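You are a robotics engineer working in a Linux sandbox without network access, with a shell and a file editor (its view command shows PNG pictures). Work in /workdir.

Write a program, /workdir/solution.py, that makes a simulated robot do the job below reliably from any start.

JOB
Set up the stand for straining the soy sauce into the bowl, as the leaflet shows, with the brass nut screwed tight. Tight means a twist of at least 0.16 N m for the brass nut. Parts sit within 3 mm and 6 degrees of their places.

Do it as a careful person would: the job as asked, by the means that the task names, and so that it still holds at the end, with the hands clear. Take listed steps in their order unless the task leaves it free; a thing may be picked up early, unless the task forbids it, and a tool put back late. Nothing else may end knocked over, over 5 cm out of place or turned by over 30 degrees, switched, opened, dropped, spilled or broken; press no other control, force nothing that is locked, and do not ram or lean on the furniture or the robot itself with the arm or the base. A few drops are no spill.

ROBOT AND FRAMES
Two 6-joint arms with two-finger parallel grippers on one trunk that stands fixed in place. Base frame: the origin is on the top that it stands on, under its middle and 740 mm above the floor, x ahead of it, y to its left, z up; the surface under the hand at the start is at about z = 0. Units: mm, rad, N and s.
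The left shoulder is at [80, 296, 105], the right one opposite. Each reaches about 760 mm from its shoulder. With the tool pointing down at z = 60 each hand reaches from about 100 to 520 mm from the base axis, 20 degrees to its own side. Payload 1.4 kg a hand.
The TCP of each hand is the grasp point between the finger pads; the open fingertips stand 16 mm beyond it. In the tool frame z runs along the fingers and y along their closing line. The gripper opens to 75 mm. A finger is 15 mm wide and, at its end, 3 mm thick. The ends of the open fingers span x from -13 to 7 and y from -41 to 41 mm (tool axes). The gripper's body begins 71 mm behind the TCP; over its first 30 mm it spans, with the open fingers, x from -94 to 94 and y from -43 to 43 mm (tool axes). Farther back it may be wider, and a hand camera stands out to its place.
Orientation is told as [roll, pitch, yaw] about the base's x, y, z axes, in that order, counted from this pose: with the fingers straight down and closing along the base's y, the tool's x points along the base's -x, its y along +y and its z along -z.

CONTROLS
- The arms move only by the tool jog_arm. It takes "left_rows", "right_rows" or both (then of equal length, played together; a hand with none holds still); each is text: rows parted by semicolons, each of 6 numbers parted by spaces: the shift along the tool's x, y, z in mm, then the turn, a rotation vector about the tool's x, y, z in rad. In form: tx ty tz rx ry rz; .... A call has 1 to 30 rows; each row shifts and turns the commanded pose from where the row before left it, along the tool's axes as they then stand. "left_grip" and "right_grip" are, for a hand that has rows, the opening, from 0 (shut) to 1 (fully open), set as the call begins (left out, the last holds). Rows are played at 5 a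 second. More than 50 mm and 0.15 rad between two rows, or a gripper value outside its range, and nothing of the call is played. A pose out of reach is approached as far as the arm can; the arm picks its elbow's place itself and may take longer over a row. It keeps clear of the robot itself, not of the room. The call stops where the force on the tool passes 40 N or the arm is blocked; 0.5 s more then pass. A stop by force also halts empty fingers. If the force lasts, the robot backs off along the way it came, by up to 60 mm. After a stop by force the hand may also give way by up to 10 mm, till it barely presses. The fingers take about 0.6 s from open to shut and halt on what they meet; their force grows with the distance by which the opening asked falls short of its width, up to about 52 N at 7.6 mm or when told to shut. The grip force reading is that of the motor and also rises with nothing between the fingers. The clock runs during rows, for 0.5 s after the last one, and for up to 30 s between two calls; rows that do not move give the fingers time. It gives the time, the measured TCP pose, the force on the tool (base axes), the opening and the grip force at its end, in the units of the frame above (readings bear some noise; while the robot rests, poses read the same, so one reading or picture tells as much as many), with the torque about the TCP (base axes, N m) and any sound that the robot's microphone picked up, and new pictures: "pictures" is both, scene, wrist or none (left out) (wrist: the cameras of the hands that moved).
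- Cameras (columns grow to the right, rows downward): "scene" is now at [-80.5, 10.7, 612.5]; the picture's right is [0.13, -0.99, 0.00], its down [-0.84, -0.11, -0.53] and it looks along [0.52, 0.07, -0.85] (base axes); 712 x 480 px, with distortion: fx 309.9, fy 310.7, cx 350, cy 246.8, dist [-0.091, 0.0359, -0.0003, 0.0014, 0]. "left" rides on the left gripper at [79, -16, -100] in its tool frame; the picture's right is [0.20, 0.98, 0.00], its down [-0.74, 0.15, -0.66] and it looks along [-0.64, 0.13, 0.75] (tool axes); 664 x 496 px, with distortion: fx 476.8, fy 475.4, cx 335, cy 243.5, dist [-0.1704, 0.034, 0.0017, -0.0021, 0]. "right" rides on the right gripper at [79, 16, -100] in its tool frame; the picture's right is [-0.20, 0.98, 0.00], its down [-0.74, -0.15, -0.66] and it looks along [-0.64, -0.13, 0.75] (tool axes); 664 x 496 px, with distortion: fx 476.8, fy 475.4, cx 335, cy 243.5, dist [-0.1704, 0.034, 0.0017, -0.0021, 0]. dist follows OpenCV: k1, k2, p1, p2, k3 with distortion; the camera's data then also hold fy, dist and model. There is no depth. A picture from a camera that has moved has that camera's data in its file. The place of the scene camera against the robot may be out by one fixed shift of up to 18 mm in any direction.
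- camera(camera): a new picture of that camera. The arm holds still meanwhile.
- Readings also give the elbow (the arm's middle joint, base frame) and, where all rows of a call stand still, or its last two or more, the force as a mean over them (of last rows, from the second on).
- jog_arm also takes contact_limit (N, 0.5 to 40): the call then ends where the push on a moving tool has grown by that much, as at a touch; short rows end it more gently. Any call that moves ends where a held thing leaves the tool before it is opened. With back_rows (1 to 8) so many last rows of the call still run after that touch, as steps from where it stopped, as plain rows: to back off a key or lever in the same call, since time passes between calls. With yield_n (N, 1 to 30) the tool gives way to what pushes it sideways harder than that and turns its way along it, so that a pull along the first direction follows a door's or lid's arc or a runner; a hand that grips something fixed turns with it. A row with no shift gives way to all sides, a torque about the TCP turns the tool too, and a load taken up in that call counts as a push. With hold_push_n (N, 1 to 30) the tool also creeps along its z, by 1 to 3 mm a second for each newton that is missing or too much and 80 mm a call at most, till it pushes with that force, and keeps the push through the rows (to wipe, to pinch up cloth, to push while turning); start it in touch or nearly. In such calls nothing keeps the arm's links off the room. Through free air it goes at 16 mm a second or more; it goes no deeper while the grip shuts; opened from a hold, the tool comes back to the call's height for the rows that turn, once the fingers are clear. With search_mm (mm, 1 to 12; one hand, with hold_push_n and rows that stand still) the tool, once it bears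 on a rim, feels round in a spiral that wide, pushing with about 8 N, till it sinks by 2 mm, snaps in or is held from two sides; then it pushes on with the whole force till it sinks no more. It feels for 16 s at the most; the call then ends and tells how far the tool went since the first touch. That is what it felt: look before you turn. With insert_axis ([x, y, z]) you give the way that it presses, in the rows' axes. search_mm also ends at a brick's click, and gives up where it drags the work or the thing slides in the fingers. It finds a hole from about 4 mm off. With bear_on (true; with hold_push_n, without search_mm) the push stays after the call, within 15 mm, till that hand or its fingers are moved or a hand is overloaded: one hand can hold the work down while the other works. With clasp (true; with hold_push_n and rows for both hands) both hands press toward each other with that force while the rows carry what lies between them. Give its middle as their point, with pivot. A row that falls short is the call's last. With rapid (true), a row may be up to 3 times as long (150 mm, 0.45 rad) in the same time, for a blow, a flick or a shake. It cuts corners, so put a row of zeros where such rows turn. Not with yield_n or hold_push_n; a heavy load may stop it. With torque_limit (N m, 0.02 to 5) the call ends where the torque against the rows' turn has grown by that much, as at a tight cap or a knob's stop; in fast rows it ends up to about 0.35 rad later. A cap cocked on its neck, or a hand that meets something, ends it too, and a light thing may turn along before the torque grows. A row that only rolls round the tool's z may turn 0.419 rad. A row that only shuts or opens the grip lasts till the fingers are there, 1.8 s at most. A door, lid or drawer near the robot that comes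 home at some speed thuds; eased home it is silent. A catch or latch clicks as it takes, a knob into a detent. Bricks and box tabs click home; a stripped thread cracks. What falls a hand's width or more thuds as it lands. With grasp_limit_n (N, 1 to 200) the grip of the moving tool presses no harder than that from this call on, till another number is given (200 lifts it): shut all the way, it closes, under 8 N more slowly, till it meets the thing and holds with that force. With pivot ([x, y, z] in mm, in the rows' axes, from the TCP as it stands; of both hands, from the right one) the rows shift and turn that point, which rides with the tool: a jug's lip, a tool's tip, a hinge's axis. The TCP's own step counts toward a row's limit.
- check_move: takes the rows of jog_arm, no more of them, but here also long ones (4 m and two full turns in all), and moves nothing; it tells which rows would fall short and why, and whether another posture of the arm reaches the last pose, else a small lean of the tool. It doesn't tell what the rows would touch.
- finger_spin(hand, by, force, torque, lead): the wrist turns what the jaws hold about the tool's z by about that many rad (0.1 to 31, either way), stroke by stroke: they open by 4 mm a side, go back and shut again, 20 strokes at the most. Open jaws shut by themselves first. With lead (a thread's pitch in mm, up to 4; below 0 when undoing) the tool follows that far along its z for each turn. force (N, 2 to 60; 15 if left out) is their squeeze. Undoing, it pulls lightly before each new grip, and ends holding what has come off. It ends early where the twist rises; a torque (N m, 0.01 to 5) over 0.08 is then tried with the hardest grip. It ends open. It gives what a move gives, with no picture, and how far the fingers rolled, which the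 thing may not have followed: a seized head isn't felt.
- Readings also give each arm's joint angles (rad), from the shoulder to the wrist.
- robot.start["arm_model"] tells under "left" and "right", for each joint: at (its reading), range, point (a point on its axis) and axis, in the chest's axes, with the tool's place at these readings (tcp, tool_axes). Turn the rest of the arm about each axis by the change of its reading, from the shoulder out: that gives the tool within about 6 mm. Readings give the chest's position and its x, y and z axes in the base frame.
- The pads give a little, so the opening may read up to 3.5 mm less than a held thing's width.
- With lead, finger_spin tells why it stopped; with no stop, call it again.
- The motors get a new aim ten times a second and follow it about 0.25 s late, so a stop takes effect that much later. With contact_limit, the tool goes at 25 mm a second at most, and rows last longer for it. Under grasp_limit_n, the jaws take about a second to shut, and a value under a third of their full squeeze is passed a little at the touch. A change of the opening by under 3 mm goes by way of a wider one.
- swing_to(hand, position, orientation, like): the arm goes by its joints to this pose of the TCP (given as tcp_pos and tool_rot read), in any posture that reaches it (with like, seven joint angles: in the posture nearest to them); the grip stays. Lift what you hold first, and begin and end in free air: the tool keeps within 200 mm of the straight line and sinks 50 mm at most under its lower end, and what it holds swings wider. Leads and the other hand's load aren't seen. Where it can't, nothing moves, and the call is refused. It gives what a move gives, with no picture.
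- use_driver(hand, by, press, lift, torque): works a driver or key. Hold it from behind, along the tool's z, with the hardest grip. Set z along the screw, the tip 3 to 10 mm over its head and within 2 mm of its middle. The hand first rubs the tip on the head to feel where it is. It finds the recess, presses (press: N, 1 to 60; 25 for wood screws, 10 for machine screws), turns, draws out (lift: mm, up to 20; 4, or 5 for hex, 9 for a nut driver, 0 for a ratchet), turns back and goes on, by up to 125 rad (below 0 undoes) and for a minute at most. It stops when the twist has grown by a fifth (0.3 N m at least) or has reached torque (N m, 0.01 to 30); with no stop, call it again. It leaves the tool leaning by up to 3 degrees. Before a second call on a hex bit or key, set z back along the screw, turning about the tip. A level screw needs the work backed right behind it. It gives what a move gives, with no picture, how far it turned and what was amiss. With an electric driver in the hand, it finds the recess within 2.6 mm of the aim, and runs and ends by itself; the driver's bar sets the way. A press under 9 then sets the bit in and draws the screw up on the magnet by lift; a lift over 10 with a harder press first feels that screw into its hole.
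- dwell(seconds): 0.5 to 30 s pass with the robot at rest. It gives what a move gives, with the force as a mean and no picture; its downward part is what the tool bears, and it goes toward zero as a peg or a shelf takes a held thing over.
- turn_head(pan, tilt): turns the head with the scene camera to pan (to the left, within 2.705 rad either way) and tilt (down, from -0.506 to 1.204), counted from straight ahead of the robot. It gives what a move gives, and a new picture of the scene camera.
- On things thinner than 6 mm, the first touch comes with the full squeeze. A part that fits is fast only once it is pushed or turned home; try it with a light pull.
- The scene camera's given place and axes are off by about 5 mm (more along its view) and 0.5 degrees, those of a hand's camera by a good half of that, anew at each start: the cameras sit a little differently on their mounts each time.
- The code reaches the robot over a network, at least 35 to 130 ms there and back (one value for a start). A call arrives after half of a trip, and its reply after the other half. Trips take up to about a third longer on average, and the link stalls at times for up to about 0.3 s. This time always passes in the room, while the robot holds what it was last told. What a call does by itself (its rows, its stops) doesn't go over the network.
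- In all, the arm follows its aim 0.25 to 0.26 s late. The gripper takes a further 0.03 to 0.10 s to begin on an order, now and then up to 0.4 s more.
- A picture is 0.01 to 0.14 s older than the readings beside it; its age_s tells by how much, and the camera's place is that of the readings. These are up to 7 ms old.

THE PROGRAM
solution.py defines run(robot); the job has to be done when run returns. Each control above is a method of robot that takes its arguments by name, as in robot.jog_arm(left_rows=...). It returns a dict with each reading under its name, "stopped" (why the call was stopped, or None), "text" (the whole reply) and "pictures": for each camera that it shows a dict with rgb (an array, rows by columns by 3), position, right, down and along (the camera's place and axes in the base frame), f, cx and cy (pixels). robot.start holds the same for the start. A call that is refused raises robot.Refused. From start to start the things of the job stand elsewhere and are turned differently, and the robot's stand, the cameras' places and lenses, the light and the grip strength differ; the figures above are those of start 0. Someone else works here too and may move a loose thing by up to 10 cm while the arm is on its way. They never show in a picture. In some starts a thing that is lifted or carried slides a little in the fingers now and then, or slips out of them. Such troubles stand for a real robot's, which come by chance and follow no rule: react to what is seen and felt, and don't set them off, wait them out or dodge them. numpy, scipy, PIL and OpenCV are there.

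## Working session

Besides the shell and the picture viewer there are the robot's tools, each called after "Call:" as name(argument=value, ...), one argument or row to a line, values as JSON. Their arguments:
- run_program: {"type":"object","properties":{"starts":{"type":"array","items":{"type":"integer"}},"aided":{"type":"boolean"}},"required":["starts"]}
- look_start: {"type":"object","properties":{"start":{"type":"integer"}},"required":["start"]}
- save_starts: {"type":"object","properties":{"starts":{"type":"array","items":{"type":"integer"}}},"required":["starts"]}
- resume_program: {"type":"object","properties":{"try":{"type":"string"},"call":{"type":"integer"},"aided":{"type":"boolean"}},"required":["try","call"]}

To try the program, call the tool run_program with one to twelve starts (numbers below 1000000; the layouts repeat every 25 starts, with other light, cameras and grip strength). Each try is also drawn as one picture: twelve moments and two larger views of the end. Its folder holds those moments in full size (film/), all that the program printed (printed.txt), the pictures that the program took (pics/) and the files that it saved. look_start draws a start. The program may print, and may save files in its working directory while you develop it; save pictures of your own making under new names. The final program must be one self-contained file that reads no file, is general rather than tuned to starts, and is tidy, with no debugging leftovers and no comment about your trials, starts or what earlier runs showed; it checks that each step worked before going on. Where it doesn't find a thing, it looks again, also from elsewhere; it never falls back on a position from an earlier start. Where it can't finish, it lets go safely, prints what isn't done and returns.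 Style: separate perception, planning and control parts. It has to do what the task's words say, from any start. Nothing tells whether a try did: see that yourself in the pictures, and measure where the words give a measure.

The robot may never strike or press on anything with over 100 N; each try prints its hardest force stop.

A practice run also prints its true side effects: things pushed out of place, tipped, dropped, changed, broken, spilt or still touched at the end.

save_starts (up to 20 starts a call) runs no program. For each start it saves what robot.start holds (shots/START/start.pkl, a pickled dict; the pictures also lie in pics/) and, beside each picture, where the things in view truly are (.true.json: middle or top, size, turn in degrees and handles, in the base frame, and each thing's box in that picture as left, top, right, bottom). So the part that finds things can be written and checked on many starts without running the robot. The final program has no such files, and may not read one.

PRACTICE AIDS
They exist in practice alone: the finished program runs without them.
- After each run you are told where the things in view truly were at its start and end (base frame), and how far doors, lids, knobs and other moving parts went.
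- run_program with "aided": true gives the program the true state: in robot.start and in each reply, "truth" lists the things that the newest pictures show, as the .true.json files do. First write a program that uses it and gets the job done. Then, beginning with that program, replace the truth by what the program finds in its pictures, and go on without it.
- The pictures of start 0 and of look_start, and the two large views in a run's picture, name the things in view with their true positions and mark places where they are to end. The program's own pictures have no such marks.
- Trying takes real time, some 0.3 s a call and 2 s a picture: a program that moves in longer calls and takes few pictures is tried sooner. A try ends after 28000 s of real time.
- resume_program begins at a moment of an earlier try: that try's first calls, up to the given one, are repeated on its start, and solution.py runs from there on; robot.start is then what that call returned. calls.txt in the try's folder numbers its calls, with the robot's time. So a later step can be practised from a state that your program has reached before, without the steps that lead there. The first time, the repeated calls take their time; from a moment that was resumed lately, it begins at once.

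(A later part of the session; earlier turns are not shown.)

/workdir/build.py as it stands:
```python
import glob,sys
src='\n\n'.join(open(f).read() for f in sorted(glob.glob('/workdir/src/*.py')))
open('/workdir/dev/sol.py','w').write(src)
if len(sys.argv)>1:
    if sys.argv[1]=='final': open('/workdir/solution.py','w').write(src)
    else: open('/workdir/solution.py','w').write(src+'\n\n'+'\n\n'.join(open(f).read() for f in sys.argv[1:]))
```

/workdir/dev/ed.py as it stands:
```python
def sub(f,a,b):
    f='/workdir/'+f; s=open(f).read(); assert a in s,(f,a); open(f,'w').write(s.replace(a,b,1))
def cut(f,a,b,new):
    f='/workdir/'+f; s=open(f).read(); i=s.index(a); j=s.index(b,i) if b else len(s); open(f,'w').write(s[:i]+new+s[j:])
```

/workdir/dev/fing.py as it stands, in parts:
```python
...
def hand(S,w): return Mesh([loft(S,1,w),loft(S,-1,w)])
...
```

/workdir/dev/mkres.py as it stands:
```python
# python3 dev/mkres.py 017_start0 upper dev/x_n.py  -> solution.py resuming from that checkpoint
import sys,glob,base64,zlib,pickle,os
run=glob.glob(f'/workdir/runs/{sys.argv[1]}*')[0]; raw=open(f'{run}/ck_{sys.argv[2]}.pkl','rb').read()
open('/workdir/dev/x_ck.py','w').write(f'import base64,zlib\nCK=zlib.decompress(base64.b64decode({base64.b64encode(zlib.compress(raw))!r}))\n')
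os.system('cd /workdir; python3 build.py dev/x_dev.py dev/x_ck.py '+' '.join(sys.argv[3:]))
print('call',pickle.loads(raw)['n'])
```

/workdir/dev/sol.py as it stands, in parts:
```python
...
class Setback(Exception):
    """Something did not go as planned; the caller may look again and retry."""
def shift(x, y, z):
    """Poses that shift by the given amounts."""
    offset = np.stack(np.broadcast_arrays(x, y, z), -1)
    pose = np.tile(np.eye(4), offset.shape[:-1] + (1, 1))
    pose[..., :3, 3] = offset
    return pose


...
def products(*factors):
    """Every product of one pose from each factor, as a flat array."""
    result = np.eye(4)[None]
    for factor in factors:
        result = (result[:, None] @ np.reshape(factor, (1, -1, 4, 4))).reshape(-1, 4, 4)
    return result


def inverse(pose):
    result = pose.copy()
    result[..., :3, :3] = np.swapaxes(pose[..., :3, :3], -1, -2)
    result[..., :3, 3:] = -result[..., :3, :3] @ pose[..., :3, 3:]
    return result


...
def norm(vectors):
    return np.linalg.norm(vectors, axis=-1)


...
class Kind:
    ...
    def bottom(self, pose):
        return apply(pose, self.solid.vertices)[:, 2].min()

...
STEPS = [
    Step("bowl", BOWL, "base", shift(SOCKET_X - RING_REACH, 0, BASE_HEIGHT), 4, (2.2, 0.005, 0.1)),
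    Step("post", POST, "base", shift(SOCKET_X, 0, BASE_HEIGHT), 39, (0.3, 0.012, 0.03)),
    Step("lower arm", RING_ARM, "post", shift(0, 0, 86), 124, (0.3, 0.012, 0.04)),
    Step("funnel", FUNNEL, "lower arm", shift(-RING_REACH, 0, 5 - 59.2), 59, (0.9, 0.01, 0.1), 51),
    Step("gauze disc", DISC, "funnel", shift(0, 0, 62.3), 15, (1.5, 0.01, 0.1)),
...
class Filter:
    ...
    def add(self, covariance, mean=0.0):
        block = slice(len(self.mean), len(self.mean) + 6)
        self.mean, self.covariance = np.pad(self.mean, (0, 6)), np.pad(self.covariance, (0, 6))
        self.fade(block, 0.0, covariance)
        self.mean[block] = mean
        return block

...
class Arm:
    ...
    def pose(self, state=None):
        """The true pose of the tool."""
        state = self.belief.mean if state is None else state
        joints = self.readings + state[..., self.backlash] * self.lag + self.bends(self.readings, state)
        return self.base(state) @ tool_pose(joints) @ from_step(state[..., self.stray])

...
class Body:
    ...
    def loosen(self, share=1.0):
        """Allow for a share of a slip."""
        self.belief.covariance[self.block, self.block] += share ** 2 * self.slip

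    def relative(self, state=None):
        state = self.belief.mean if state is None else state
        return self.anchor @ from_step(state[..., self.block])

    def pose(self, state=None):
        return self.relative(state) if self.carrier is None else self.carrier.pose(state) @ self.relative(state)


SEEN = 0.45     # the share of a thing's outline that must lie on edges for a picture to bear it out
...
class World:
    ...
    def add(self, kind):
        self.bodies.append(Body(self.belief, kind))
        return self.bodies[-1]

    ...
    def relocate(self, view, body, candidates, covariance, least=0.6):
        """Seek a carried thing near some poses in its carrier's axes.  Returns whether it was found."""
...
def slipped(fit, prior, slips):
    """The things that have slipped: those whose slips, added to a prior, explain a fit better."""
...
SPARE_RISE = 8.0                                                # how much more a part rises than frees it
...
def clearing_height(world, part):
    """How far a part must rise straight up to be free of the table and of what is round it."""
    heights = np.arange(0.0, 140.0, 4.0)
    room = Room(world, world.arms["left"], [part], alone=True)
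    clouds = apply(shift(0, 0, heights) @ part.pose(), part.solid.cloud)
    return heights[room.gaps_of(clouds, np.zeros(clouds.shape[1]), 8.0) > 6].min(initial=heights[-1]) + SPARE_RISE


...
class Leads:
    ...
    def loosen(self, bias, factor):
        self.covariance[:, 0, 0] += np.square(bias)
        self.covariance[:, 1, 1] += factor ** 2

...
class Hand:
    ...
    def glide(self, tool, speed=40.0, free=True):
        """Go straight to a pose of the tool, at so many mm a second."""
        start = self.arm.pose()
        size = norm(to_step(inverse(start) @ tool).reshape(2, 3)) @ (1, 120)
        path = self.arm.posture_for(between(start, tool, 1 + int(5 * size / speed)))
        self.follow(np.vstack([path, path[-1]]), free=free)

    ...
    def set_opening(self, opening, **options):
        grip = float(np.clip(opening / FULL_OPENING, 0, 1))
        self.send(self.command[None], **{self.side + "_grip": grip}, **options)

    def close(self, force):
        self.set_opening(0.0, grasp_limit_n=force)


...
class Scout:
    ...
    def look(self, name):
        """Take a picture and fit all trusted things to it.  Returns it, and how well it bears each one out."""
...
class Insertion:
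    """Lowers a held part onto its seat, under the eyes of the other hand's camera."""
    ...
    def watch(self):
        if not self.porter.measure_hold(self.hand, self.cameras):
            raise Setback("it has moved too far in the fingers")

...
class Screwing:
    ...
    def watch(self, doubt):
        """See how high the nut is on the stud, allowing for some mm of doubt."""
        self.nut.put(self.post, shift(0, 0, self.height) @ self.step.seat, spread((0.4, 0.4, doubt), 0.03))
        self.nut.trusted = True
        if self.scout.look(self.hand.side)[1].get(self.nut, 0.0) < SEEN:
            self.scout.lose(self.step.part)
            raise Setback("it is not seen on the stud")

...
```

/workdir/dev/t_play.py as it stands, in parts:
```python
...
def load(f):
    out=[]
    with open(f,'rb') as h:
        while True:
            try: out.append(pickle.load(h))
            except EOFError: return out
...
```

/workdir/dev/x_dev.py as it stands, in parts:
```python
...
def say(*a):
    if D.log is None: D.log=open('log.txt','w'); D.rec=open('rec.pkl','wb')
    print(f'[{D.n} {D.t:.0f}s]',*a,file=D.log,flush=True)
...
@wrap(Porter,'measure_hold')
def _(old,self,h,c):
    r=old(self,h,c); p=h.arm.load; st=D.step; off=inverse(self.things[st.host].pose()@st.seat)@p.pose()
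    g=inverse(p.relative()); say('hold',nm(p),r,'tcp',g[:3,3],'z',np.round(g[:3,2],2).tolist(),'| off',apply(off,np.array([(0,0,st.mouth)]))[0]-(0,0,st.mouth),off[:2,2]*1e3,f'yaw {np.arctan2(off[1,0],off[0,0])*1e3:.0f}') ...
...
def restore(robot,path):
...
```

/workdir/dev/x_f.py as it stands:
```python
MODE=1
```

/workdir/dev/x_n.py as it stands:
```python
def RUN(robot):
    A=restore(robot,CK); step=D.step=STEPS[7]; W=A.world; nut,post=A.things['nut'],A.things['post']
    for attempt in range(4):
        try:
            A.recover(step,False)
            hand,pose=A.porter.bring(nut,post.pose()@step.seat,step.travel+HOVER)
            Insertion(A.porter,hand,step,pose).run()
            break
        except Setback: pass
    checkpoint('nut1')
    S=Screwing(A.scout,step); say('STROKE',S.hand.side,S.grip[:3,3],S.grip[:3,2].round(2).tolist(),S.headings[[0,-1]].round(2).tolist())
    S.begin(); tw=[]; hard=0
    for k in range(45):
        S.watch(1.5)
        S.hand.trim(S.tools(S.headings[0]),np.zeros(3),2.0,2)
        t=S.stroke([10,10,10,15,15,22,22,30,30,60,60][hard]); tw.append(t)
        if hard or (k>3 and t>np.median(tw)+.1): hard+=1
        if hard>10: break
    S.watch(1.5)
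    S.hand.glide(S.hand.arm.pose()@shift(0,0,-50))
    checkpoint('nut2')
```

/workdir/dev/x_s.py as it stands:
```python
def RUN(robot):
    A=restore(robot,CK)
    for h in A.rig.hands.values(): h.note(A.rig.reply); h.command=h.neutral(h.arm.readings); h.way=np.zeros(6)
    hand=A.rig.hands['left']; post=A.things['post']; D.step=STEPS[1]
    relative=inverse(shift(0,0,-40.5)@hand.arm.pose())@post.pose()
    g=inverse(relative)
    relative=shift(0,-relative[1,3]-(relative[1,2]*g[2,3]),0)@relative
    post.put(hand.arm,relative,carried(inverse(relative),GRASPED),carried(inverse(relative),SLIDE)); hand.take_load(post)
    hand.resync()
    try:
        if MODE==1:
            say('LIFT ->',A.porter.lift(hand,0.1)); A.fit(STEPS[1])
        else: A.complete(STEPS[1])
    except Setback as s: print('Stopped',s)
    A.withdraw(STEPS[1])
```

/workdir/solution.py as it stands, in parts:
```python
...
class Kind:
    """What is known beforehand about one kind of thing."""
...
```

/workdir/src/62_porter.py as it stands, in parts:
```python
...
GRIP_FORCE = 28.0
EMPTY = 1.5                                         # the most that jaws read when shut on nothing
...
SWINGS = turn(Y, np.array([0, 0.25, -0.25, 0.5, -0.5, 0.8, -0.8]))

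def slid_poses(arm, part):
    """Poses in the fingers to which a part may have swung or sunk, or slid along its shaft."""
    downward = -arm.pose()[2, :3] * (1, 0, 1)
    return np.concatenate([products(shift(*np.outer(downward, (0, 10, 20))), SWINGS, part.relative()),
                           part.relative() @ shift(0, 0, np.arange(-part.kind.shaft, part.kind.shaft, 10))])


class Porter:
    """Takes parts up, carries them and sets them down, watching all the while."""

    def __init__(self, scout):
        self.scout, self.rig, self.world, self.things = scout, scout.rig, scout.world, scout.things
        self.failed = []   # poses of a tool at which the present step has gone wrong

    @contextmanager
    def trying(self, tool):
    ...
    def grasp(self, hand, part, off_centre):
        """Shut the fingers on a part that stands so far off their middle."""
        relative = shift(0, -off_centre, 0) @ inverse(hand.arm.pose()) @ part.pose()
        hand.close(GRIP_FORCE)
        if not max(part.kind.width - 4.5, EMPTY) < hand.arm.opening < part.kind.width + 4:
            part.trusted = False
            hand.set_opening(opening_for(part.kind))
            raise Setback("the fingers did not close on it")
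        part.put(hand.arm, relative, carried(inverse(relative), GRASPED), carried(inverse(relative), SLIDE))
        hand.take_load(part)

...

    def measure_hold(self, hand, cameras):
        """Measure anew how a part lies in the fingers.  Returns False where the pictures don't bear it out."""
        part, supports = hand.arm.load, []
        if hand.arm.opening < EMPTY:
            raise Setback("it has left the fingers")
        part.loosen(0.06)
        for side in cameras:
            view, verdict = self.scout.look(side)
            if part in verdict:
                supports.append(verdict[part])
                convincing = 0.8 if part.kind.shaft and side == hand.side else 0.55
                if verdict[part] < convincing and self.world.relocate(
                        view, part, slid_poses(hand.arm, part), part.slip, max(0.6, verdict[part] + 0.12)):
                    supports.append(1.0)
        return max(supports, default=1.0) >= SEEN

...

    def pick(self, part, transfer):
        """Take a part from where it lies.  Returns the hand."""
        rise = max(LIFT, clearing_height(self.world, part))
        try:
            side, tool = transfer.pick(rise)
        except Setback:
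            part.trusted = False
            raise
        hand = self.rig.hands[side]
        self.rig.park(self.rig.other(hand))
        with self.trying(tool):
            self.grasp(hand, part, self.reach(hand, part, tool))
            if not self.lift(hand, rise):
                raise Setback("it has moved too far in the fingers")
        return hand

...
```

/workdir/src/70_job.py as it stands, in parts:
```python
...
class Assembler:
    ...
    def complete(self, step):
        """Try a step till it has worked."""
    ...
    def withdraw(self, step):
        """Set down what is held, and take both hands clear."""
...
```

```bash
cd /workdir; grep -v "  reg " runs/037_start616/log.txt | cut -c1-200 | head -24; echo MODE=2 > dev/x_f.py; python3 dev/mkres.py 035_start616 bowl dev/x_f.py dev/x_s.py
```

```text
[0 0s] start
[76 0s] restored
[78 168s] glide left [0.  0.  0.1] err [ 0.1 -0.8  0.1 -1.5 -1.6 -1.5] F [1.1, 0.0, -1.0] 13.5
[79 168s] SLIP post
[79 168s] RELOCATE post True [  8.4   1.  -33.    7.6 -63.5  -1.2]
[79 168s] hold post True tcp [  5.    0.1 169.2] z [0.74, 0.0, -0.67] | off [ 18.  165.4 -10.3] [-8.8 -5.5] yaw -29
[80 172s] glide left [ 0.   0.  39.7] err [ 0.8  0.6 -1.8  0.5  2.9  2.2] F [-2.8, 2.6, -6.3] 13.5
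[81 172s] hold post True tcp [  4.9   0.1 169.2] z [0.74, 0.0, -0.67] | off [ 19.1 165.9  27.6] [-10.3  -4.8] yaw -26
[81 172s] LIFT -> True
[82 179s] travel left 3 [-0.6, 0.19, 1.23, 1.01, -0.64, 0.78] short [-3.5  1.   6.8 -2.5 -2.2 -0.2]
[83 179s] hold post True tcp [  4.8   0.  169.2] z [0.74, 0.0, -0.68] | off [-0.8  1.2 54.7] [1.4 1.4] yaw -1569
[84 180s] opening right 75.0 -> 74.9 0.1
[85 186s] travel right 2 [1.15, -0.32, 2.57, -0.02, -0.65, -1.73] short [-38.6 -14.4  24.1 -20.8  17.9 -30.3]
[85 186s] aim right [372.1  20.   58.7] dir [0.25, 0.79, -0.56] range 271
[86 186s] hold post True tcp [  4.7   0.1 169. ] z [0.73, 0.0, -0.68] | off [-0.6 -1.5 55.4] [ 0.2 10.8] yaw -1576
[88 195s] travel right 3 [0.72, -0.45, 2.62, -0.08, 0.15, 1.59] short [-17.8   7.4  -6.9   8.7  18.5  -8.1]
[88 195s] aim right [372.1  20.   58.7] dir [0.83, 0.05, -0.56] range 277
[89 195s] hold post True tcp [  4.8   0.1 169.2] z [0.73, 0.0, -0.68] | off [-0.6 -2.7 55.5] [-1.2 11.9] yaw -1578
[89 195s] LINEUP (0, 0)
[90 198s] swoop err [-2.3 -3.7 -0.7] [-5.6  4.1 -5.8] bias [ 1.  -0.8  0.6  7.  -2.7 -0.8] f [0.82, 0.89, 0.78, 0.68, 1.14, 0.99]
[92 198s] hold post True tcp [  4.5   0.  169.1] z [0.73, 0.0, -0.68] | off [-0.5 -4.1 46.7] [2.7 7.7] yaw -1574
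[93 202s] swoop err [-0.9  0.6 -0.5] [ 1.7  4.6 -0.3] bias [ 0.3 -2.4  2.5  4.9 -2.2 -1.4] f [0.82, 0.9, 0.8, 0.7, 1.14, 0.99]
[95 202s] hold post True tcp [  4.4  -0.  169.2] z [0.73, 0.0, -0.68] | off [-1.3  0.6 42.2] [ 5.7 -2.2] yaw -1572
[96 205s] swoop err [-2.  -0.1  2. ] [-2.9  0.8 -0.8] bias [ 0.6  0.8  2.6  3.5 -1.1 -0.5] f [0.82, 0.89, 0.8, 0.7, 1.15, 0.99]
call 76
```

Call:
resume_program(
  try="034_start616",
  call=86,
)

```text
start 616: the program ran to its end; ended at 368 s after 102 calls; force stops 0; side effects: none; picture: runs/038_start616/film.png
truly, at the start (base frame, mm): catch bowl middle [354.0, -318.0, 29.0], turned 116.0 degrees; square post middle [400.0, 185.0, 113.0], turned -90.0 degrees; ring arm middle [313.0, 355.0, 30.0], turned -90.0 degrees; steel funnel middle [415.0, -170.0, 47.0], turned 17.0 degrees; gauze disc middle [297.0, -109.0, 24.0], turned 163.0 degrees; red spacer middle [190.0, 226.0, 18.0], turned 139.0 degrees; ring arm middle [313.0, 265.0, 30.0], turned -90.0 degrees; strainer cup middle [125.0, -106.0, 22.0], turned 139.0 degrees; seed basket middle [221.0, -230.0, 25.0], turned -19.0 degrees; brass nut middle [274.0, 146.0, 17.0], turned -43.0 degrees; green board middle [315.0, 270.0, 17.0], turned -90.0 degrees; blue board middle [315.0, -230.0, 16.0], turned -90.0 degrees; blue straining cloth middle [541.0, 282.0, 15.0]; teal t-shirt middle [387.0, -485.0, 41.0]; straining stand leaflet middle [570.0, -154.0, 133.0], turned -89.0 degrees; washing tub middle [395.0, -490.0, 35.0], turned 0.0 degrees
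truly, at the end (base frame, mm): catch bowl middle [276.0, 20.0, 41.0], turned -172.0 degrees; square post middle [380.0, 20.0, 125.0], turned 180.0 degrees; ring arm middle [313.0, 355.0, 30.0], turned -90.0 degrees; steel funnel middle [415.0, -170.0, 47.0], turned 17.0 degrees; gauze disc middle [297.0, -109.0, 24.0], turned 163.0 degrees; red spacer middle [190.0, 226.0, 18.0], turned 139.0 degrees; ring arm middle [313.0, 265.0, 30.0], turned -90.0 degrees; strainer cup middle [125.0, -106.0, 22.0], turned 139.0 degrees; seed basket middle [221.0, -230.0, 25.0], turned -19.0 degrees; brass nut middle [274.0, 146.0, 17.0], turned -43.0 degrees; green board middle [315.0, 270.0, 17.0], turned -90.0 degrees
end 178 calls 368s real 361s
```

```bash
cd /workdir; cp dev/final_034.py solution.py; cat runs/038_start616/printed.txt; grep -v "  reg \|swoop\|trim" runs/038_start616/log.txt | cut -c1-190 | head -70
```

```text
end 178 calls 368s real 361s
[0 0s] start
[76 0s] restored
[77 167s] ===== post
[78 168s] opening left 0.0 -> 13.5 23.9
[79 168s] SLIP post
[79 168s] RELOCATE post True [  8.4   1.1 -33.    8.1 -64.   -1.1]
[79 168s] hold post True tcp [  5.    0.1 169.2] z [0.74, 0.0, -0.67] | off [ 17.2 166.4 -10.4] [-5.1 -6.8] yaw -27
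[80 172s] glide left [ 0.  0. 40.] err [-0.4 -0.3 -1.9 -0.7  1.9 -1.4] F [-3.1, 3.3, -6.1] 13.5
[81 172s] hold post True tcp [  4.9   0.1 169.2] z [0.74, 0.0, -0.67] | off [ 17.4 165.9  27.7] [-7.4 -5.3] yaw -28
[81 172s] SETDOWN [128.6  32.2   0.1] tilt 0.01
[83 180s] travel left 3 [-1.23, -0.47, 2.01, 0.73, -0.43, 0.46] short [-3.9  1.9  0.3  2.8  2.7  0.2]
[84 180s] SLIP post
[84 180s] RELOCATE post True [-0.9 -0.2 -1.3 -1.3  7.3  5.3]
[84 180s] hold post True tcp [  0.2  -0.7 171.7] z [0.77, 0.0, -0.64] | off [-247.9   16.8   10.3] [  7.7 -44.5] yaw -1848
[85 183s] glide left [  1.8   5.2 -24. ] err [-0.2 -1.   0.8  8.8 -5.   0.6] F [-0.5, -2.6, 2.0] 13.5
[86 185s] glide left [ 0.2  1.  -8.3] err [-0.2  0.8  0.7 -4.2 -0.6 -2.7] F [1.0, -2.3, 1.9] 13.5
[88 187s] opening left 32.0 -> 31.8 0.0
[89 188s] glide left [10.4 37.2 31.7] err [ 0.3 -1.   1.  -4.2 -4.3 -2.1] F [-1.4, -2.0, -3.2] 31.8
[91 194s] travel right 2 [0.65, -0.31, 2.15, 1.06, 0.9, 0.56] short [-32.3  11.8 -15.   37.4  -1.1 -46.9]
[91 194s] aim right [127.8  32.4  84.3] dir [0.33, 0.64, -0.7] range 274
[92 194s] confirm post 0.62 False
[93 202s] travel left 2 [-0.39, -0.46, 2.2, 1.39, -0.9, -0.11] short [-3.   0.3 -0.3 -1.9  0.9  1.8]
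[93 202s] aim left [127.8  32.4  84.3] dir [0.34, -0.63, -0.7] range 277
[94 202s] confirm post 0.55 False
[94 202s] note post [153.7 208.2  12.8] tilt 1.58
[95 208s] travel right 2 [0.66, 0.25, 1.7, 0.87, 1.14, 1.68] short [ -5.7   6.2  -9.9  30.9   0.  -23.6]
[95 208s] aim right [153.7 208.2  12.8] dir [-0.22, 0.38, -0.9] range 407
[96 208s] SLIP bowl
[96 208s] confirm post 0.37 False
[96 208s] note post [257.7  76.1  32.6] tilt 1.53
[96 208s] SEEK post True
[97 216s] travel left 2 [0.0, -0.6, 1.45, 0.7, 0.0, 0.0] short [ 7.4  0.1  4.8 -5.8 -8.2  0.2]
[98 222s] travel right 2 [0.0, -0.6, 1.45, 0.7, 0.0, 0.0] short [ 26.9 -12.4  35.5 -59.2  -4.1  18.3]
[101 227s] note post [ 21.3 283.1  10. ] tilt 1.42
[102 238s] travel right 2 [1.41, 0.28, 1.63, 0.56, 0.49, 1.43] short [-17.6 -11.7  10.4 -15.8  14.8  15.2]
[102 238s] aim right [ 21.3 283.1  10. ] dir [0.31, 0.5, -0.81] range 320
[103 238s] note post [ 16.  277.9  15.3] tilt 1.64
[103 238s] confirm post 0.79 False
[104 241s] travel right 2 [1.21, 0.44, 1.53, 0.65, 0.89, 1.32] short [-6.1 -4.9  9.8 -5.8  7.5 -9. ]
[104 241s] aim right [ 16.  277.9  15.3] dir [0.01, 0.51, -0.86] range 325
[105 241s] confirm post 0.56 False
[105 241s] aim right [ 16.  277.9  15.3] dir [0.01, 0.51, -0.86] range 325
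[106 241s] confirm post 0.56 False
[106 241s] note post [143.9 123.   12.8] tilt 1.47
[107 251s] travel right 3 [1.01, -0.47, 2.46, 0.37, 0.57, 1.31] short [-13.6   2.6 -10.6  12.    1.2 -13.9]
[107 251s] aim right [143.9 123.   12.8] dir [0.48, 0.53, -0.7] range 328
[108 251s] SLIP bowl
[108 251s] note post [140.8 104.5  10. ] tilt 1.59
[108 251s] confirm post 0.95 True
[109 258s] travel right 2 [0.0, -0.6, 1.45, 0.7, 0.0, 0.0] short [ 17.2  14.2 -13.2 -29.4   1.4  14.9]
[110 259s] opening left 32.0 -> 31.8 0.0
[111 264s] travel left 2 [-1.3, -0.23, 2.21, 1.0, 0.0, 0.44] short [-7.8 -0.1 -5.5  2.4 28.2 -5.6]
[113 266s] glide left [  4.3  -2.5 -27.3] err [  2.7   0.1   0.6   7.3 -10.4  10.4] F [1.5, 0.0, 2.5] 31.8
[115 268s] glide left [ -2.2   0.2 -20.9] err [ 1.5  0.9  1.   3.6 -7.6 -2.9] F [1.3, -0.4, 2.2] 31.8
[118 272s] opening left 0.0 -> 13.7 24.3
[119 273s] glide left [ 0.  0. 36.] err [ 0.3 -0.9  0.2 -4.7 -4.1 -7.9] F [0.3, 1.0, -3.8] 13.7
[120 273s] hold post True tcp [-10.3   0.  118.7] z [1.0, -0.0, 0.01] | off [-246.9    0.1   29.8] [162.5 985.8] yaw -1925
[120 273s] SETDOWN [170.5 -41.5   9.2] tilt 1.53
[121 277s] travel left 2 [-1.4, 0.11, 1.96, 0.98, 0.01, -0.31] short [-1.7 -3.   0.2  3.5 -1.5 -4.6]
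[122 277s] hold post True tcp [-10.4   0.  118.4] z [1.0, 0.0, 0.02] | off [-200.9  -59.6   19. ] [-488.5  871.7] yaw 1833
[123 279s] glide left [ -1.5  -0.1 -23.1] err [-1.3 -0.6  0.5 -0.9 -6.7 -1.4] F [1.0, 0.1, 0.4] 13.7
[124 281s] glide left [ 1.3  0.6 -8. ] err [-0.8 -0.   1.8 -0.2  4.1 -6.9] F [-1.4, -1.0, 2.8] 13.7
[126 283s] opening left 32.0 -> 31.6 0.2
[127 284s] glide left [ 1.6 -2.7 49.9] err [ 0.3 -1.2  0.7 -5.2 -2.5 -2. ] F [-0.8, -0.1, -3.1] 31.6
[129 290s] travel left 2 [0.0, -0.6, 1.45, 0.7, 0.0, 0.0] short [15.5  2.1 -4.3  2.6  4.5  2.8]
[130 291s] opening right 32.0 -> 31.8 0.3
[131 296s] travel right 2 [1.51, 0.53, 1.36, 1.25, -0.07, -0.62] short [  5.2 -18.5  46.3 -13.8 -13.8   5.6]
[133 299s] glide right [  3.2  -8.7 -33.8] err [-1.8 -0.5 -2.3 -8.4  8.6  5.4] F [0.4, 6.9, 0.7] 31.8
[135 301s] glide right [  3.4  -0.1 -18.4] err [-1.4 -1.6 -0.2 -4.1 -1.9 12.9] F [-0.7, -1.9, 2.0] 31.8
[144 310s] opening right 0.0 -> 13.7 23.9
```

View /workdir/runs/038_start616/film.png

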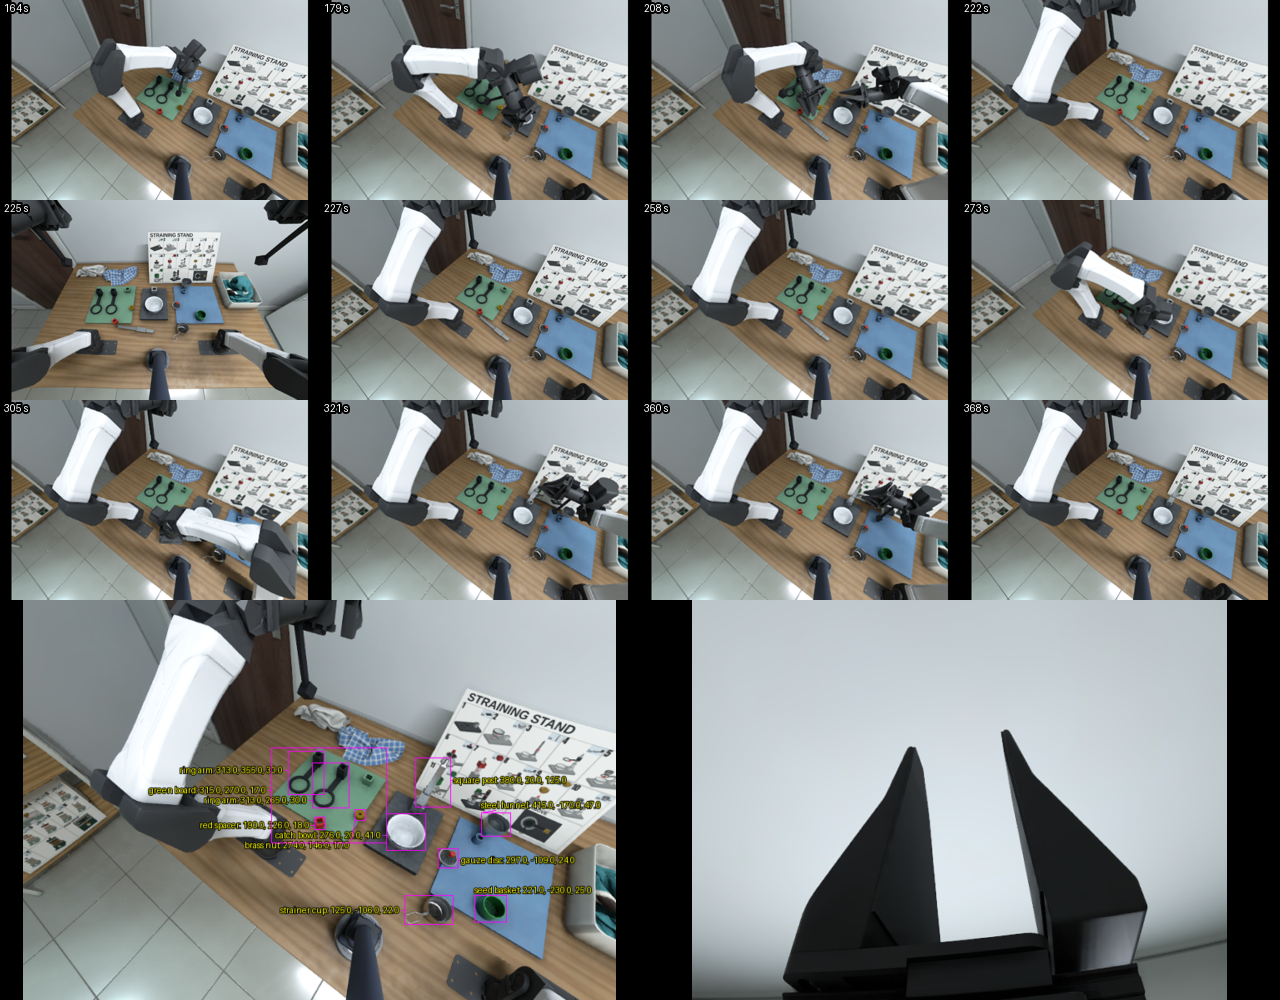

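```bash
cd /workdir; grep -E "^\[(8[0-9]|9[0-2]) " runs/038_start616/log.txt | cut -c1-220; ls runs/038_start616/pics | grep png | head -8; python3 - <<'E'
from PIL import Image
import glob
fs=sorted(glob.glob('runs/038_start616/pics/*_left.png'))[1:5]
print(fs)
W=Image.new('RGB',(2*664,2*496))
for i,f in enumerate(fs): W.paste(Image.open(f),((i%2)*664,(i//2)*496))
W.save('view/m616.png')
E
```

```text
[80 172s] glide left [ 0.  0. 40.] err [-0.4 -0.3 -1.9 -0.7  1.9 -1.4] F [-3.1, 3.3, -6.1] 13.5
[81 172s]   reg (81, 'left') [-0.  0. -0.  0. -0.  0.] 0.3s post:0.92  held [  1.5  -0.2  -0.6  -2.2 -43.7   4.6]
[81 172s] hold post True tcp [  4.9   0.1 169.2] z [0.74, 0.0, -0.67] | off [ 17.4 165.9  27.7] [-7.4 -5.3] yaw -28
[81 172s] SETDOWN [128.6  32.2   0.1] tilt 0.01
[83 180s] travel left 3 [-1.23, -0.47, 2.01, 0.73, -0.43, 0.46] short [-3.9  1.9  0.3  2.8  2.7  0.2]
[84 180s] SLIP post
[84 180s]   reg (84, 'left') [-1.3  0.6  0.7 -6.9 -5.8 -7.5] 0.3s blue bo:0.76 post:0.63 basket:0.89 cup:0.68  held [ -0.4   0.5   3.4   2.4  -4.2 -17. ]
[84 180s]   reg (84, 'left') [ 0. -0.  0. -0.  0. -0.] 0.0s post:0.65  held [ -0.2  -0.1  -1.4  -1.5 -19.    2.1]
[84 180s] RELOCATE post True [-0.9 -0.2 -1.3 -1.3  7.3  5.3]
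[84 180s] hold post True tcp [  0.2  -0.7 171.7] z [0.77, 0.0, -0.64] | off [-247.9   16.8   10.3] [  7.7 -44.5] yaw -1848
[85 183s] glide left [  1.8   5.2 -24. ] err [-0.2 -1.   0.8  8.8 -5.   0.6] F [-0.5, -2.6, 2.0] 13.5
[85 183s] trim 0 err [-0.2 -1.   0.8] [ 8.8 -5.   0.6] bias [ 2.3 -1.9  1.9  2.9 -7.7 -0.9] f [0.95, 0.99, 0.92, 0.76, 1.2, 1.06]
[86 185s] glide left [ 0.2  1.  -8.3] err [-0.2  0.8  0.7 -4.2 -0.6 -2.7] F [1.0, -2.3, 1.9] 13.5
[88 187s] opening left 32.0 -> 31.8 0.0
[89 188s] glide left [10.4 37.2 31.7] err [ 0.3 -1.   1.  -4.2 -4.3 -2.1] F [-1.4, -2.0, -3.2] 31.8
[90 188s]   reg (90, 'left') [-1.5  0.2  0.3 -9.3 -4.2 -8.7] 0.4s blue bo:0.60 post:0.18 basket:0.91 cup:0.67 
[91 194s] travel right 2 [0.65, -0.31, 2.15, 1.06, 0.9, 0.56] short [-32.3  11.8 -15.   37.4  -1.1 -46.9]
[91 194s] aim right [127.8  32.4  84.3] dir [0.33, 0.64, -0.7] range 274
[92 194s]   reg (92, 'right') [ 1.4  1.4  0.4 -2.9 -3.1  3.3] 0.3s base:0.55 green b:0.95 bowl:0.62 lower a:0.86 upper a:0.87 cup:0.82 
[92 194s] confirm post 0.62 False
113_left.png
115_left.png
119_left.png
125_left.png
128_right.png
130_left.png
133_right.png
137_scene.png
['runs/038_start616/pics/115_left.png', 'runs/038_start616/pics/119_left.png', 'runs/038_start616/pics/125_left.png', 'runs/038_start616/pics/130_left.png']
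```

View /workdir/view/m616.png

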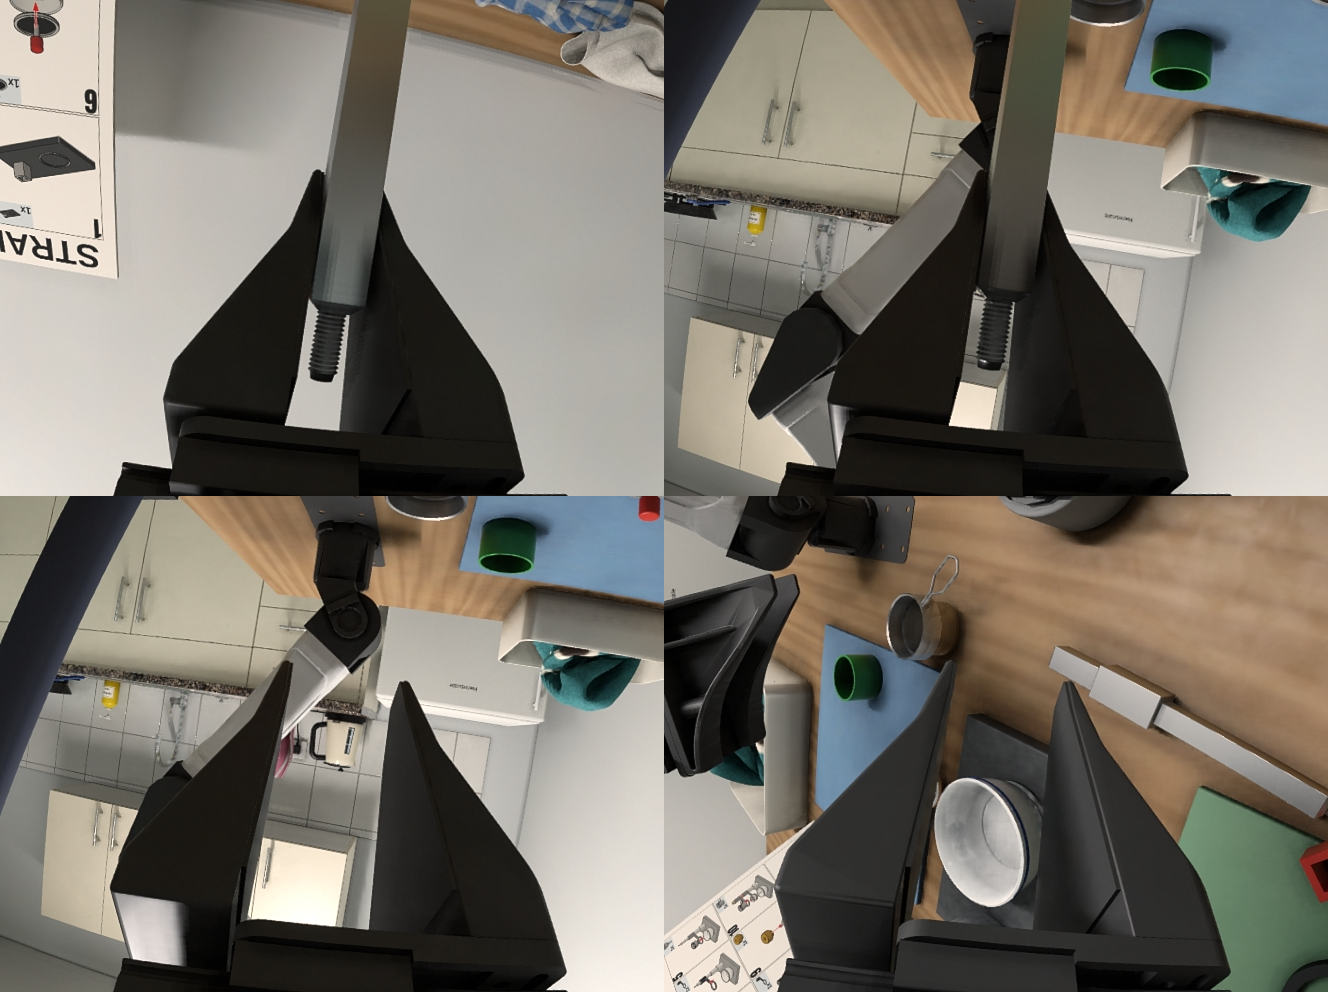

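```bash
cd /workdir/dev; python3 - <<'E'
from ed import *
cut('src/62_porter.py','def slid_poses','class Porter','''def slid_poses(arm, part, left_at):
    """Poses in the fingers to which a part may have swung or sunk, slid along its shaft, or stayed behind."""
    downward = -arm.pose()[2, :3] * (1, 0, 1)
    return np.concatenate([products(shift(*np.outer(downward, (0, 10, 20))), SWINGS, part.relative()),
                           part.relative() @ shift(0, 0, np.arange(-part.kind.shaft, part.kind.shaft, 10)),
                           products(inverse(arm.pose()), left_at)])


''')
cut('src/62_porter.py','    def measure_hold','    def pick','''    def has_lost(self, hand):
        """Whether the jaws have shut on nothing, or on the post down which their part has slipped."""
        arm, post = hand.arm, self.things["post"]
        on_post = arm.load is not post and norm((inverse(post.pose()) @ arm.pose())[:2, 3]) < 25
        return arm.opening < (narrowest(arm.load.kind) if on_post else EMPTY)

    def measure_hold(self, hand, cameras, left_at=()):
        """Measure anew how a part lies in the fingers.  Returns False where the pictures don't bear it out."""
        part, supports = hand.arm.load, []
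        if self.has_lost(hand):
            raise Setback("it has left the fingers")
        part.loosen(0.06)
        for side in cameras:
            view, verdict = self.scout.look(side)
            if part in verdict:
                supports.append(verdict[part])
                convincing = 0.8 if part.kind.shaft and side == hand.side else 0.55
                if verdict[part] < convincing and self.world.relocate(
                        view, part, slid_poses(hand.arm, part, left_at), part.slip, max(0.6, verdict[part] + 0.12)):
                    supports.append(1.0)
        return max(supports, default=1.0) >= SEEN

    def lift(self, hand, rise):
        """Raise a held part straight up, and further if it has sunk in the fingers and is not yet free.

        Returns False where the pictures don't bear out its hold.
        """
        part = hand.arm.load
        goal = part.kind.bottom(part.pose()) + rise
        for _ in range(3):
            before = part.pose()
            hand.glide(shift(0, 0, rise) @ hand.arm.pose())
            held = self.measure_hold(hand, [hand.side], before)
            rise = min(goal - part.kind.bottom(part.pose()), clearing_height(self.world, part))
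            if rise <= SPARE_RISE:
                return held
        raise Setback("it does not come free")

''')
sub('src/62_porter.py','def slid_poses','''def narrowest(kind):
    """The least that jaws read when shut on a part."""
    return max(kind.width - 4.5, EMPTY)


def slid_poses''')
sub('src/62_porter.py','if not max(part.kind.width - 4.5, EMPTY) < hand.arm.opening','if not narrowest(part.kind) < hand.arm.opening')
sub('src/70_job.py','if hand.arm.opening < EMPTY:','if self.porter.has_lost(hand):')
sub('dev/x_dev.py','''def _(old,self,h,c):
    r=old(self,h,c);''','''def _(old,self,h,c,*a):
    r=old(self,h,c,*a);''')
E
cat > x_t.py <<'E'
# test: let the part go for a moment while it is on its way down the post, and shut again
_lt=Insertion.lower_to; DONE=set()
def lt(self,*a,**k):
    r=_lt(self,*a,**k) if self.step.travel>70 or self.step.part in DONE else None
    if self.step.part in DROP and self.step.part not in DONE:
        DONE.add(self.step.part); say('TEST DROP',self.height); self.hand.set_opening(self.step.kind.width+8); self.hand.close(GRIP_FORCE); self.watch()
    return _lt(self,*a,**k) if r is None else r
Insertion.lower_to=lt
def RUN(robot):
    A=restore(robot,CK); left=STEPS[FROM:TO]
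    try:
        while left: A.complete(left[0]); left.pop(0)
    except Setback as s: print('Stopped',s)
    A.withdraw((left or STEPS)[0])
E
cd ..; grep -n "CHECKPOINT" runs/035_start616/log.txt; echo 'FROM=5; TO=7; DROP=("spacer","upper arm")' > dev/x_f.py; python3 dev/mkres.py 035_start616 gauze dev/x_f.py dev/x_t.py
```

```text
45:[26 56s] CHECKPOINT survey 26
151:[76 151s] CHECKPOINT bowl 76
204:[111 202s] CHECKPOINT post 111
271:[157 269s] CHECKPOINT lower 157
339:[199 335s] CHECKPOINT funnel 199
400:[238 399s] CHECKPOINT gauze 238
495:[305 505s] CHECKPOINT spacer 305
564:[352 569s] CHECKPOINT upper 352
820:[560 1048s] CHECKPOINT nut 560
877:[601 1116s] CHECKPOINT cup 601
965:[636 1172s] CHECKPOINT basket 636
call 238
```

Call:
resume_program(
  try="035_start616",
  call=238,
)

```text
start 616: the program ran to its end; ended at 569 s after 114 calls; force stops 0; side effects: none; picture: runs/039_start616/film.png
truly, at the start (base frame, mm): catch bowl middle [354.0, -318.0, 29.0], turned 116.0 degrees; square post middle [400.0, 185.0, 113.0], turned -90.0 degrees; ring arm middle [313.0, 355.0, 30.0], turned -90.0 degrees; steel funnel middle [415.0, -170.0, 47.0], turned 17.0 degrees; gauze disc middle [297.0, -109.0, 24.0], turned 163.0 degrees; red spacer middle [190.0, 226.0, 18.0], turned 139.0 degrees; ring arm middle [313.0, 265.0, 30.0], turned -90.0 degrees; strainer cup middle [125.0, -106.0, 22.0], turned 139.0 degrees; seed basket middle [221.0, -230.0, 25.0], turned -19.0 degrees; brass nut middle [274.0, 146.0, 17.0], turned -43.0 degrees; green board middle [315.0, 270.0, 17.0], turned -90.0 degrees; blue board middle [315.0, -230.0, 16.0], turned -90.0 degrees; blue straining cloth middle [541.0, 282.0, 15.0]; teal t-shirt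 middle [387.0, -485.0, 41.0]; straining stand leaflet middle [570.0, -154.0, 133.0], turned -89.0 degrees; washing tub middle [395.0, -490.0, 35.0], turned 0.0 degrees
truly, at the end (base frame, mm): catch bowl middle [276.0, 19.0, 41.0], turned -171.0 degrees; square post middle [379.0, 19.0, 125.0], turned -90.0 degrees; ring arm middle [317.0, 20.0, 127.0], turned -90.0 degrees; steel funnel middle [276.0, 19.0, 89.0], turned 43.0 degrees; gauze disc middle [275.0, 20.0, 129.0], turned 175.0 degrees; red spacer middle [379.0, 19.0, 160.0], turned 90.0 degrees; ring arm middle [316.0, 19.0, 191.0], turned -90.0 degrees; strainer cup middle [125.0, -106.0, 22.0], turned 139.0 degrees; seed basket middle [221.0, -230.0, 25.0], turned -19.0 degrees; brass nut middle [274.0, 146.0, 17.0], turned -43.0 degrees; green board middle [315.0, 270.0, 17.0], turned -90.0 degrees
spacer: it has left the fingers
end 352 calls 569s real 637s
```

```bash
cd /workdir; cp dev/final_034.py solution.py; grep -v "  reg \|swoop\|trim" runs/039_start616/log.txt | grep -A22 "TEST DROP" | cut -c1-190
```

```text
[289 473s] TEST DROP 37.33198218782036
[290 475s] opening left 32.0 -> 32.5 0.0
[291 476s] opening left 0.0 -> 13.7 25.8
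[291 476s] SETBACK it has left the fingers
[292 477s] opening left 0.0 -> 13.7 26.1
[294 479s] opening left 42.0 -> 41.5 0.0
[295 481s] glide left [-34.6   0.   36.1] err [-0.4  2.1  1.5 -3.1 -0.8  1.6] F [1.1, 0.6, -3.6] 41.5
[295 481s] note spacer [370.5  20.2  10. ] tilt 0.00
[295 481s] SEEKSEAT spacer
[296 484s] travel left 2 [-0.29, -0.56, 2.1, 0.62, -0.74, -1.16] short [ -6.7  -3.9   6.4 -12.5  -2.9 -11.2]
[296 484s] aim left [371.1  20.8 177.3] dir [0.78, -0.25, -0.57] range 279
[297 484s] SLIP lower arm
[297 484s] RELOCATE spacer True [  0.1  -0.6  -0.2  -4.4 -20.2  25.9]
[298 487s] travel right 2 [1.17, -0.55, 2.41, 0.2, -0.67, -1.74] short [-1.8 -0.3 -7.   8.   1.3  8.2]
[298 487s] aim right [371.1  20.8 177.3] dir [0.31, 0.85, -0.42] range 278
[299 487s] SEEKSEAT -> True [  0.1  -0.6  -0.4   2.3 -19.5  15.6]
[299 487s] seat spacer True [  0.1  -0.6  -0.4   2.3 -19.5  15.6]
[300 490s] travel left 2 [-0.3, -0.62, 2.49, 0.09, -0.76, -1.21] short [-3.6 11.7 -2.6 -8.9  4.5  2.4]
[300 490s] aim left [370.9  20.4 150.7] dir [0.85, -0.31, -0.42] range 253
[301 490s] SLIP post
[301 490s] seat spacer True [  2.   -1.6  -0.9  -1.  -30.7  23.9]
[301 490s] DONE spacer real 508s
[301 490s] CHECKPOINT spacer 301
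--
[334 542s] TEST DROP 55.22781802458701
[335 544s] opening left 34.0 -> 33.6 0.0
[336 546s] opening left 0.0 -> 26.1 29.4
[337 546s] RELOCATE upper arm True [  -1.3    2.   -19.8   52.4 -122.8    6. ]
[338 546s] hold upper arm True tcp [ 2.2  0.6 46.2] z [0.64, -0.05, -0.77] | off [ 0.7  0.5 35.5] [-149.1  -41. ] yaw 1
[339 551s] glide left [ 6.4  1.4 -7.7] err [ 1.5  0.3 -3.1  9.   4.5  2.7] F [-3.3, 5.9, -0.7] 26.0
[341 551s] hold upper arm True tcp [ 2.2  0.6 46.1] z [0.64, -0.05, -0.76] | off [ 0.4  0.4 25.3] [ 6.5 -9.8] yaw 7
[342 554s] glide left [ -0.4   0.2 -26.3] err [ 1.2  0.4  1.   3.7 -2.4 -1.6] F [3.3, -6.3, 4.7] 26.0
[344 554s] hold upper arm True tcp [ 2.2  0.5 46.2] z [0.64, -0.05, -0.76] | off [0.3 0.3 0.2] [-0.9 -1.4] yaw 0
[346 557s] opening left 44.0 -> 43.8 0.2
[347 558s] glide left [-32.7   2.1  37.8] err [ 1.4  2.7 -0.8 -1.9  0.6  2.1] F [-1.2, 5.5, -5.8] 43.8
[349 558s] seat upper arm True [ 0.3 -0.2 -0.1 -3.1 -6.2  4.9]
[349 558s] DONE upper arm real 628s
[349 558s] CHECKPOINT upper 349
[350 563s] travel left 2 [0.0, -0.6, 1.45, 0.7, 0.0, 0.0] short [-32.8   6.5  -4.8  -1.3  32.4   6.8]
[351 568s] travel right 2 [0.0, -0.6, 1.45, 0.7, 0.0, 0.0] short [ 13.4  -4.3  -6.7  12.7 -12.1  -0.1]
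[352 569s] travel left 2 [0.0, -0.6, 1.45, 0.7, 0.0, 0.0] short [-7.3 -7.7  6.4  4.2  7.   1.8]
```

```bash
cd /workdir; cp -r src /tmp/src_040; python3 build.py; python3 build.py dev/x_dev.py; wc -l solution.py; df -h /workdir | tail -1
```

```text
2971 solution.py
/dev/vda        252G  3.8G   78G   5% /
```

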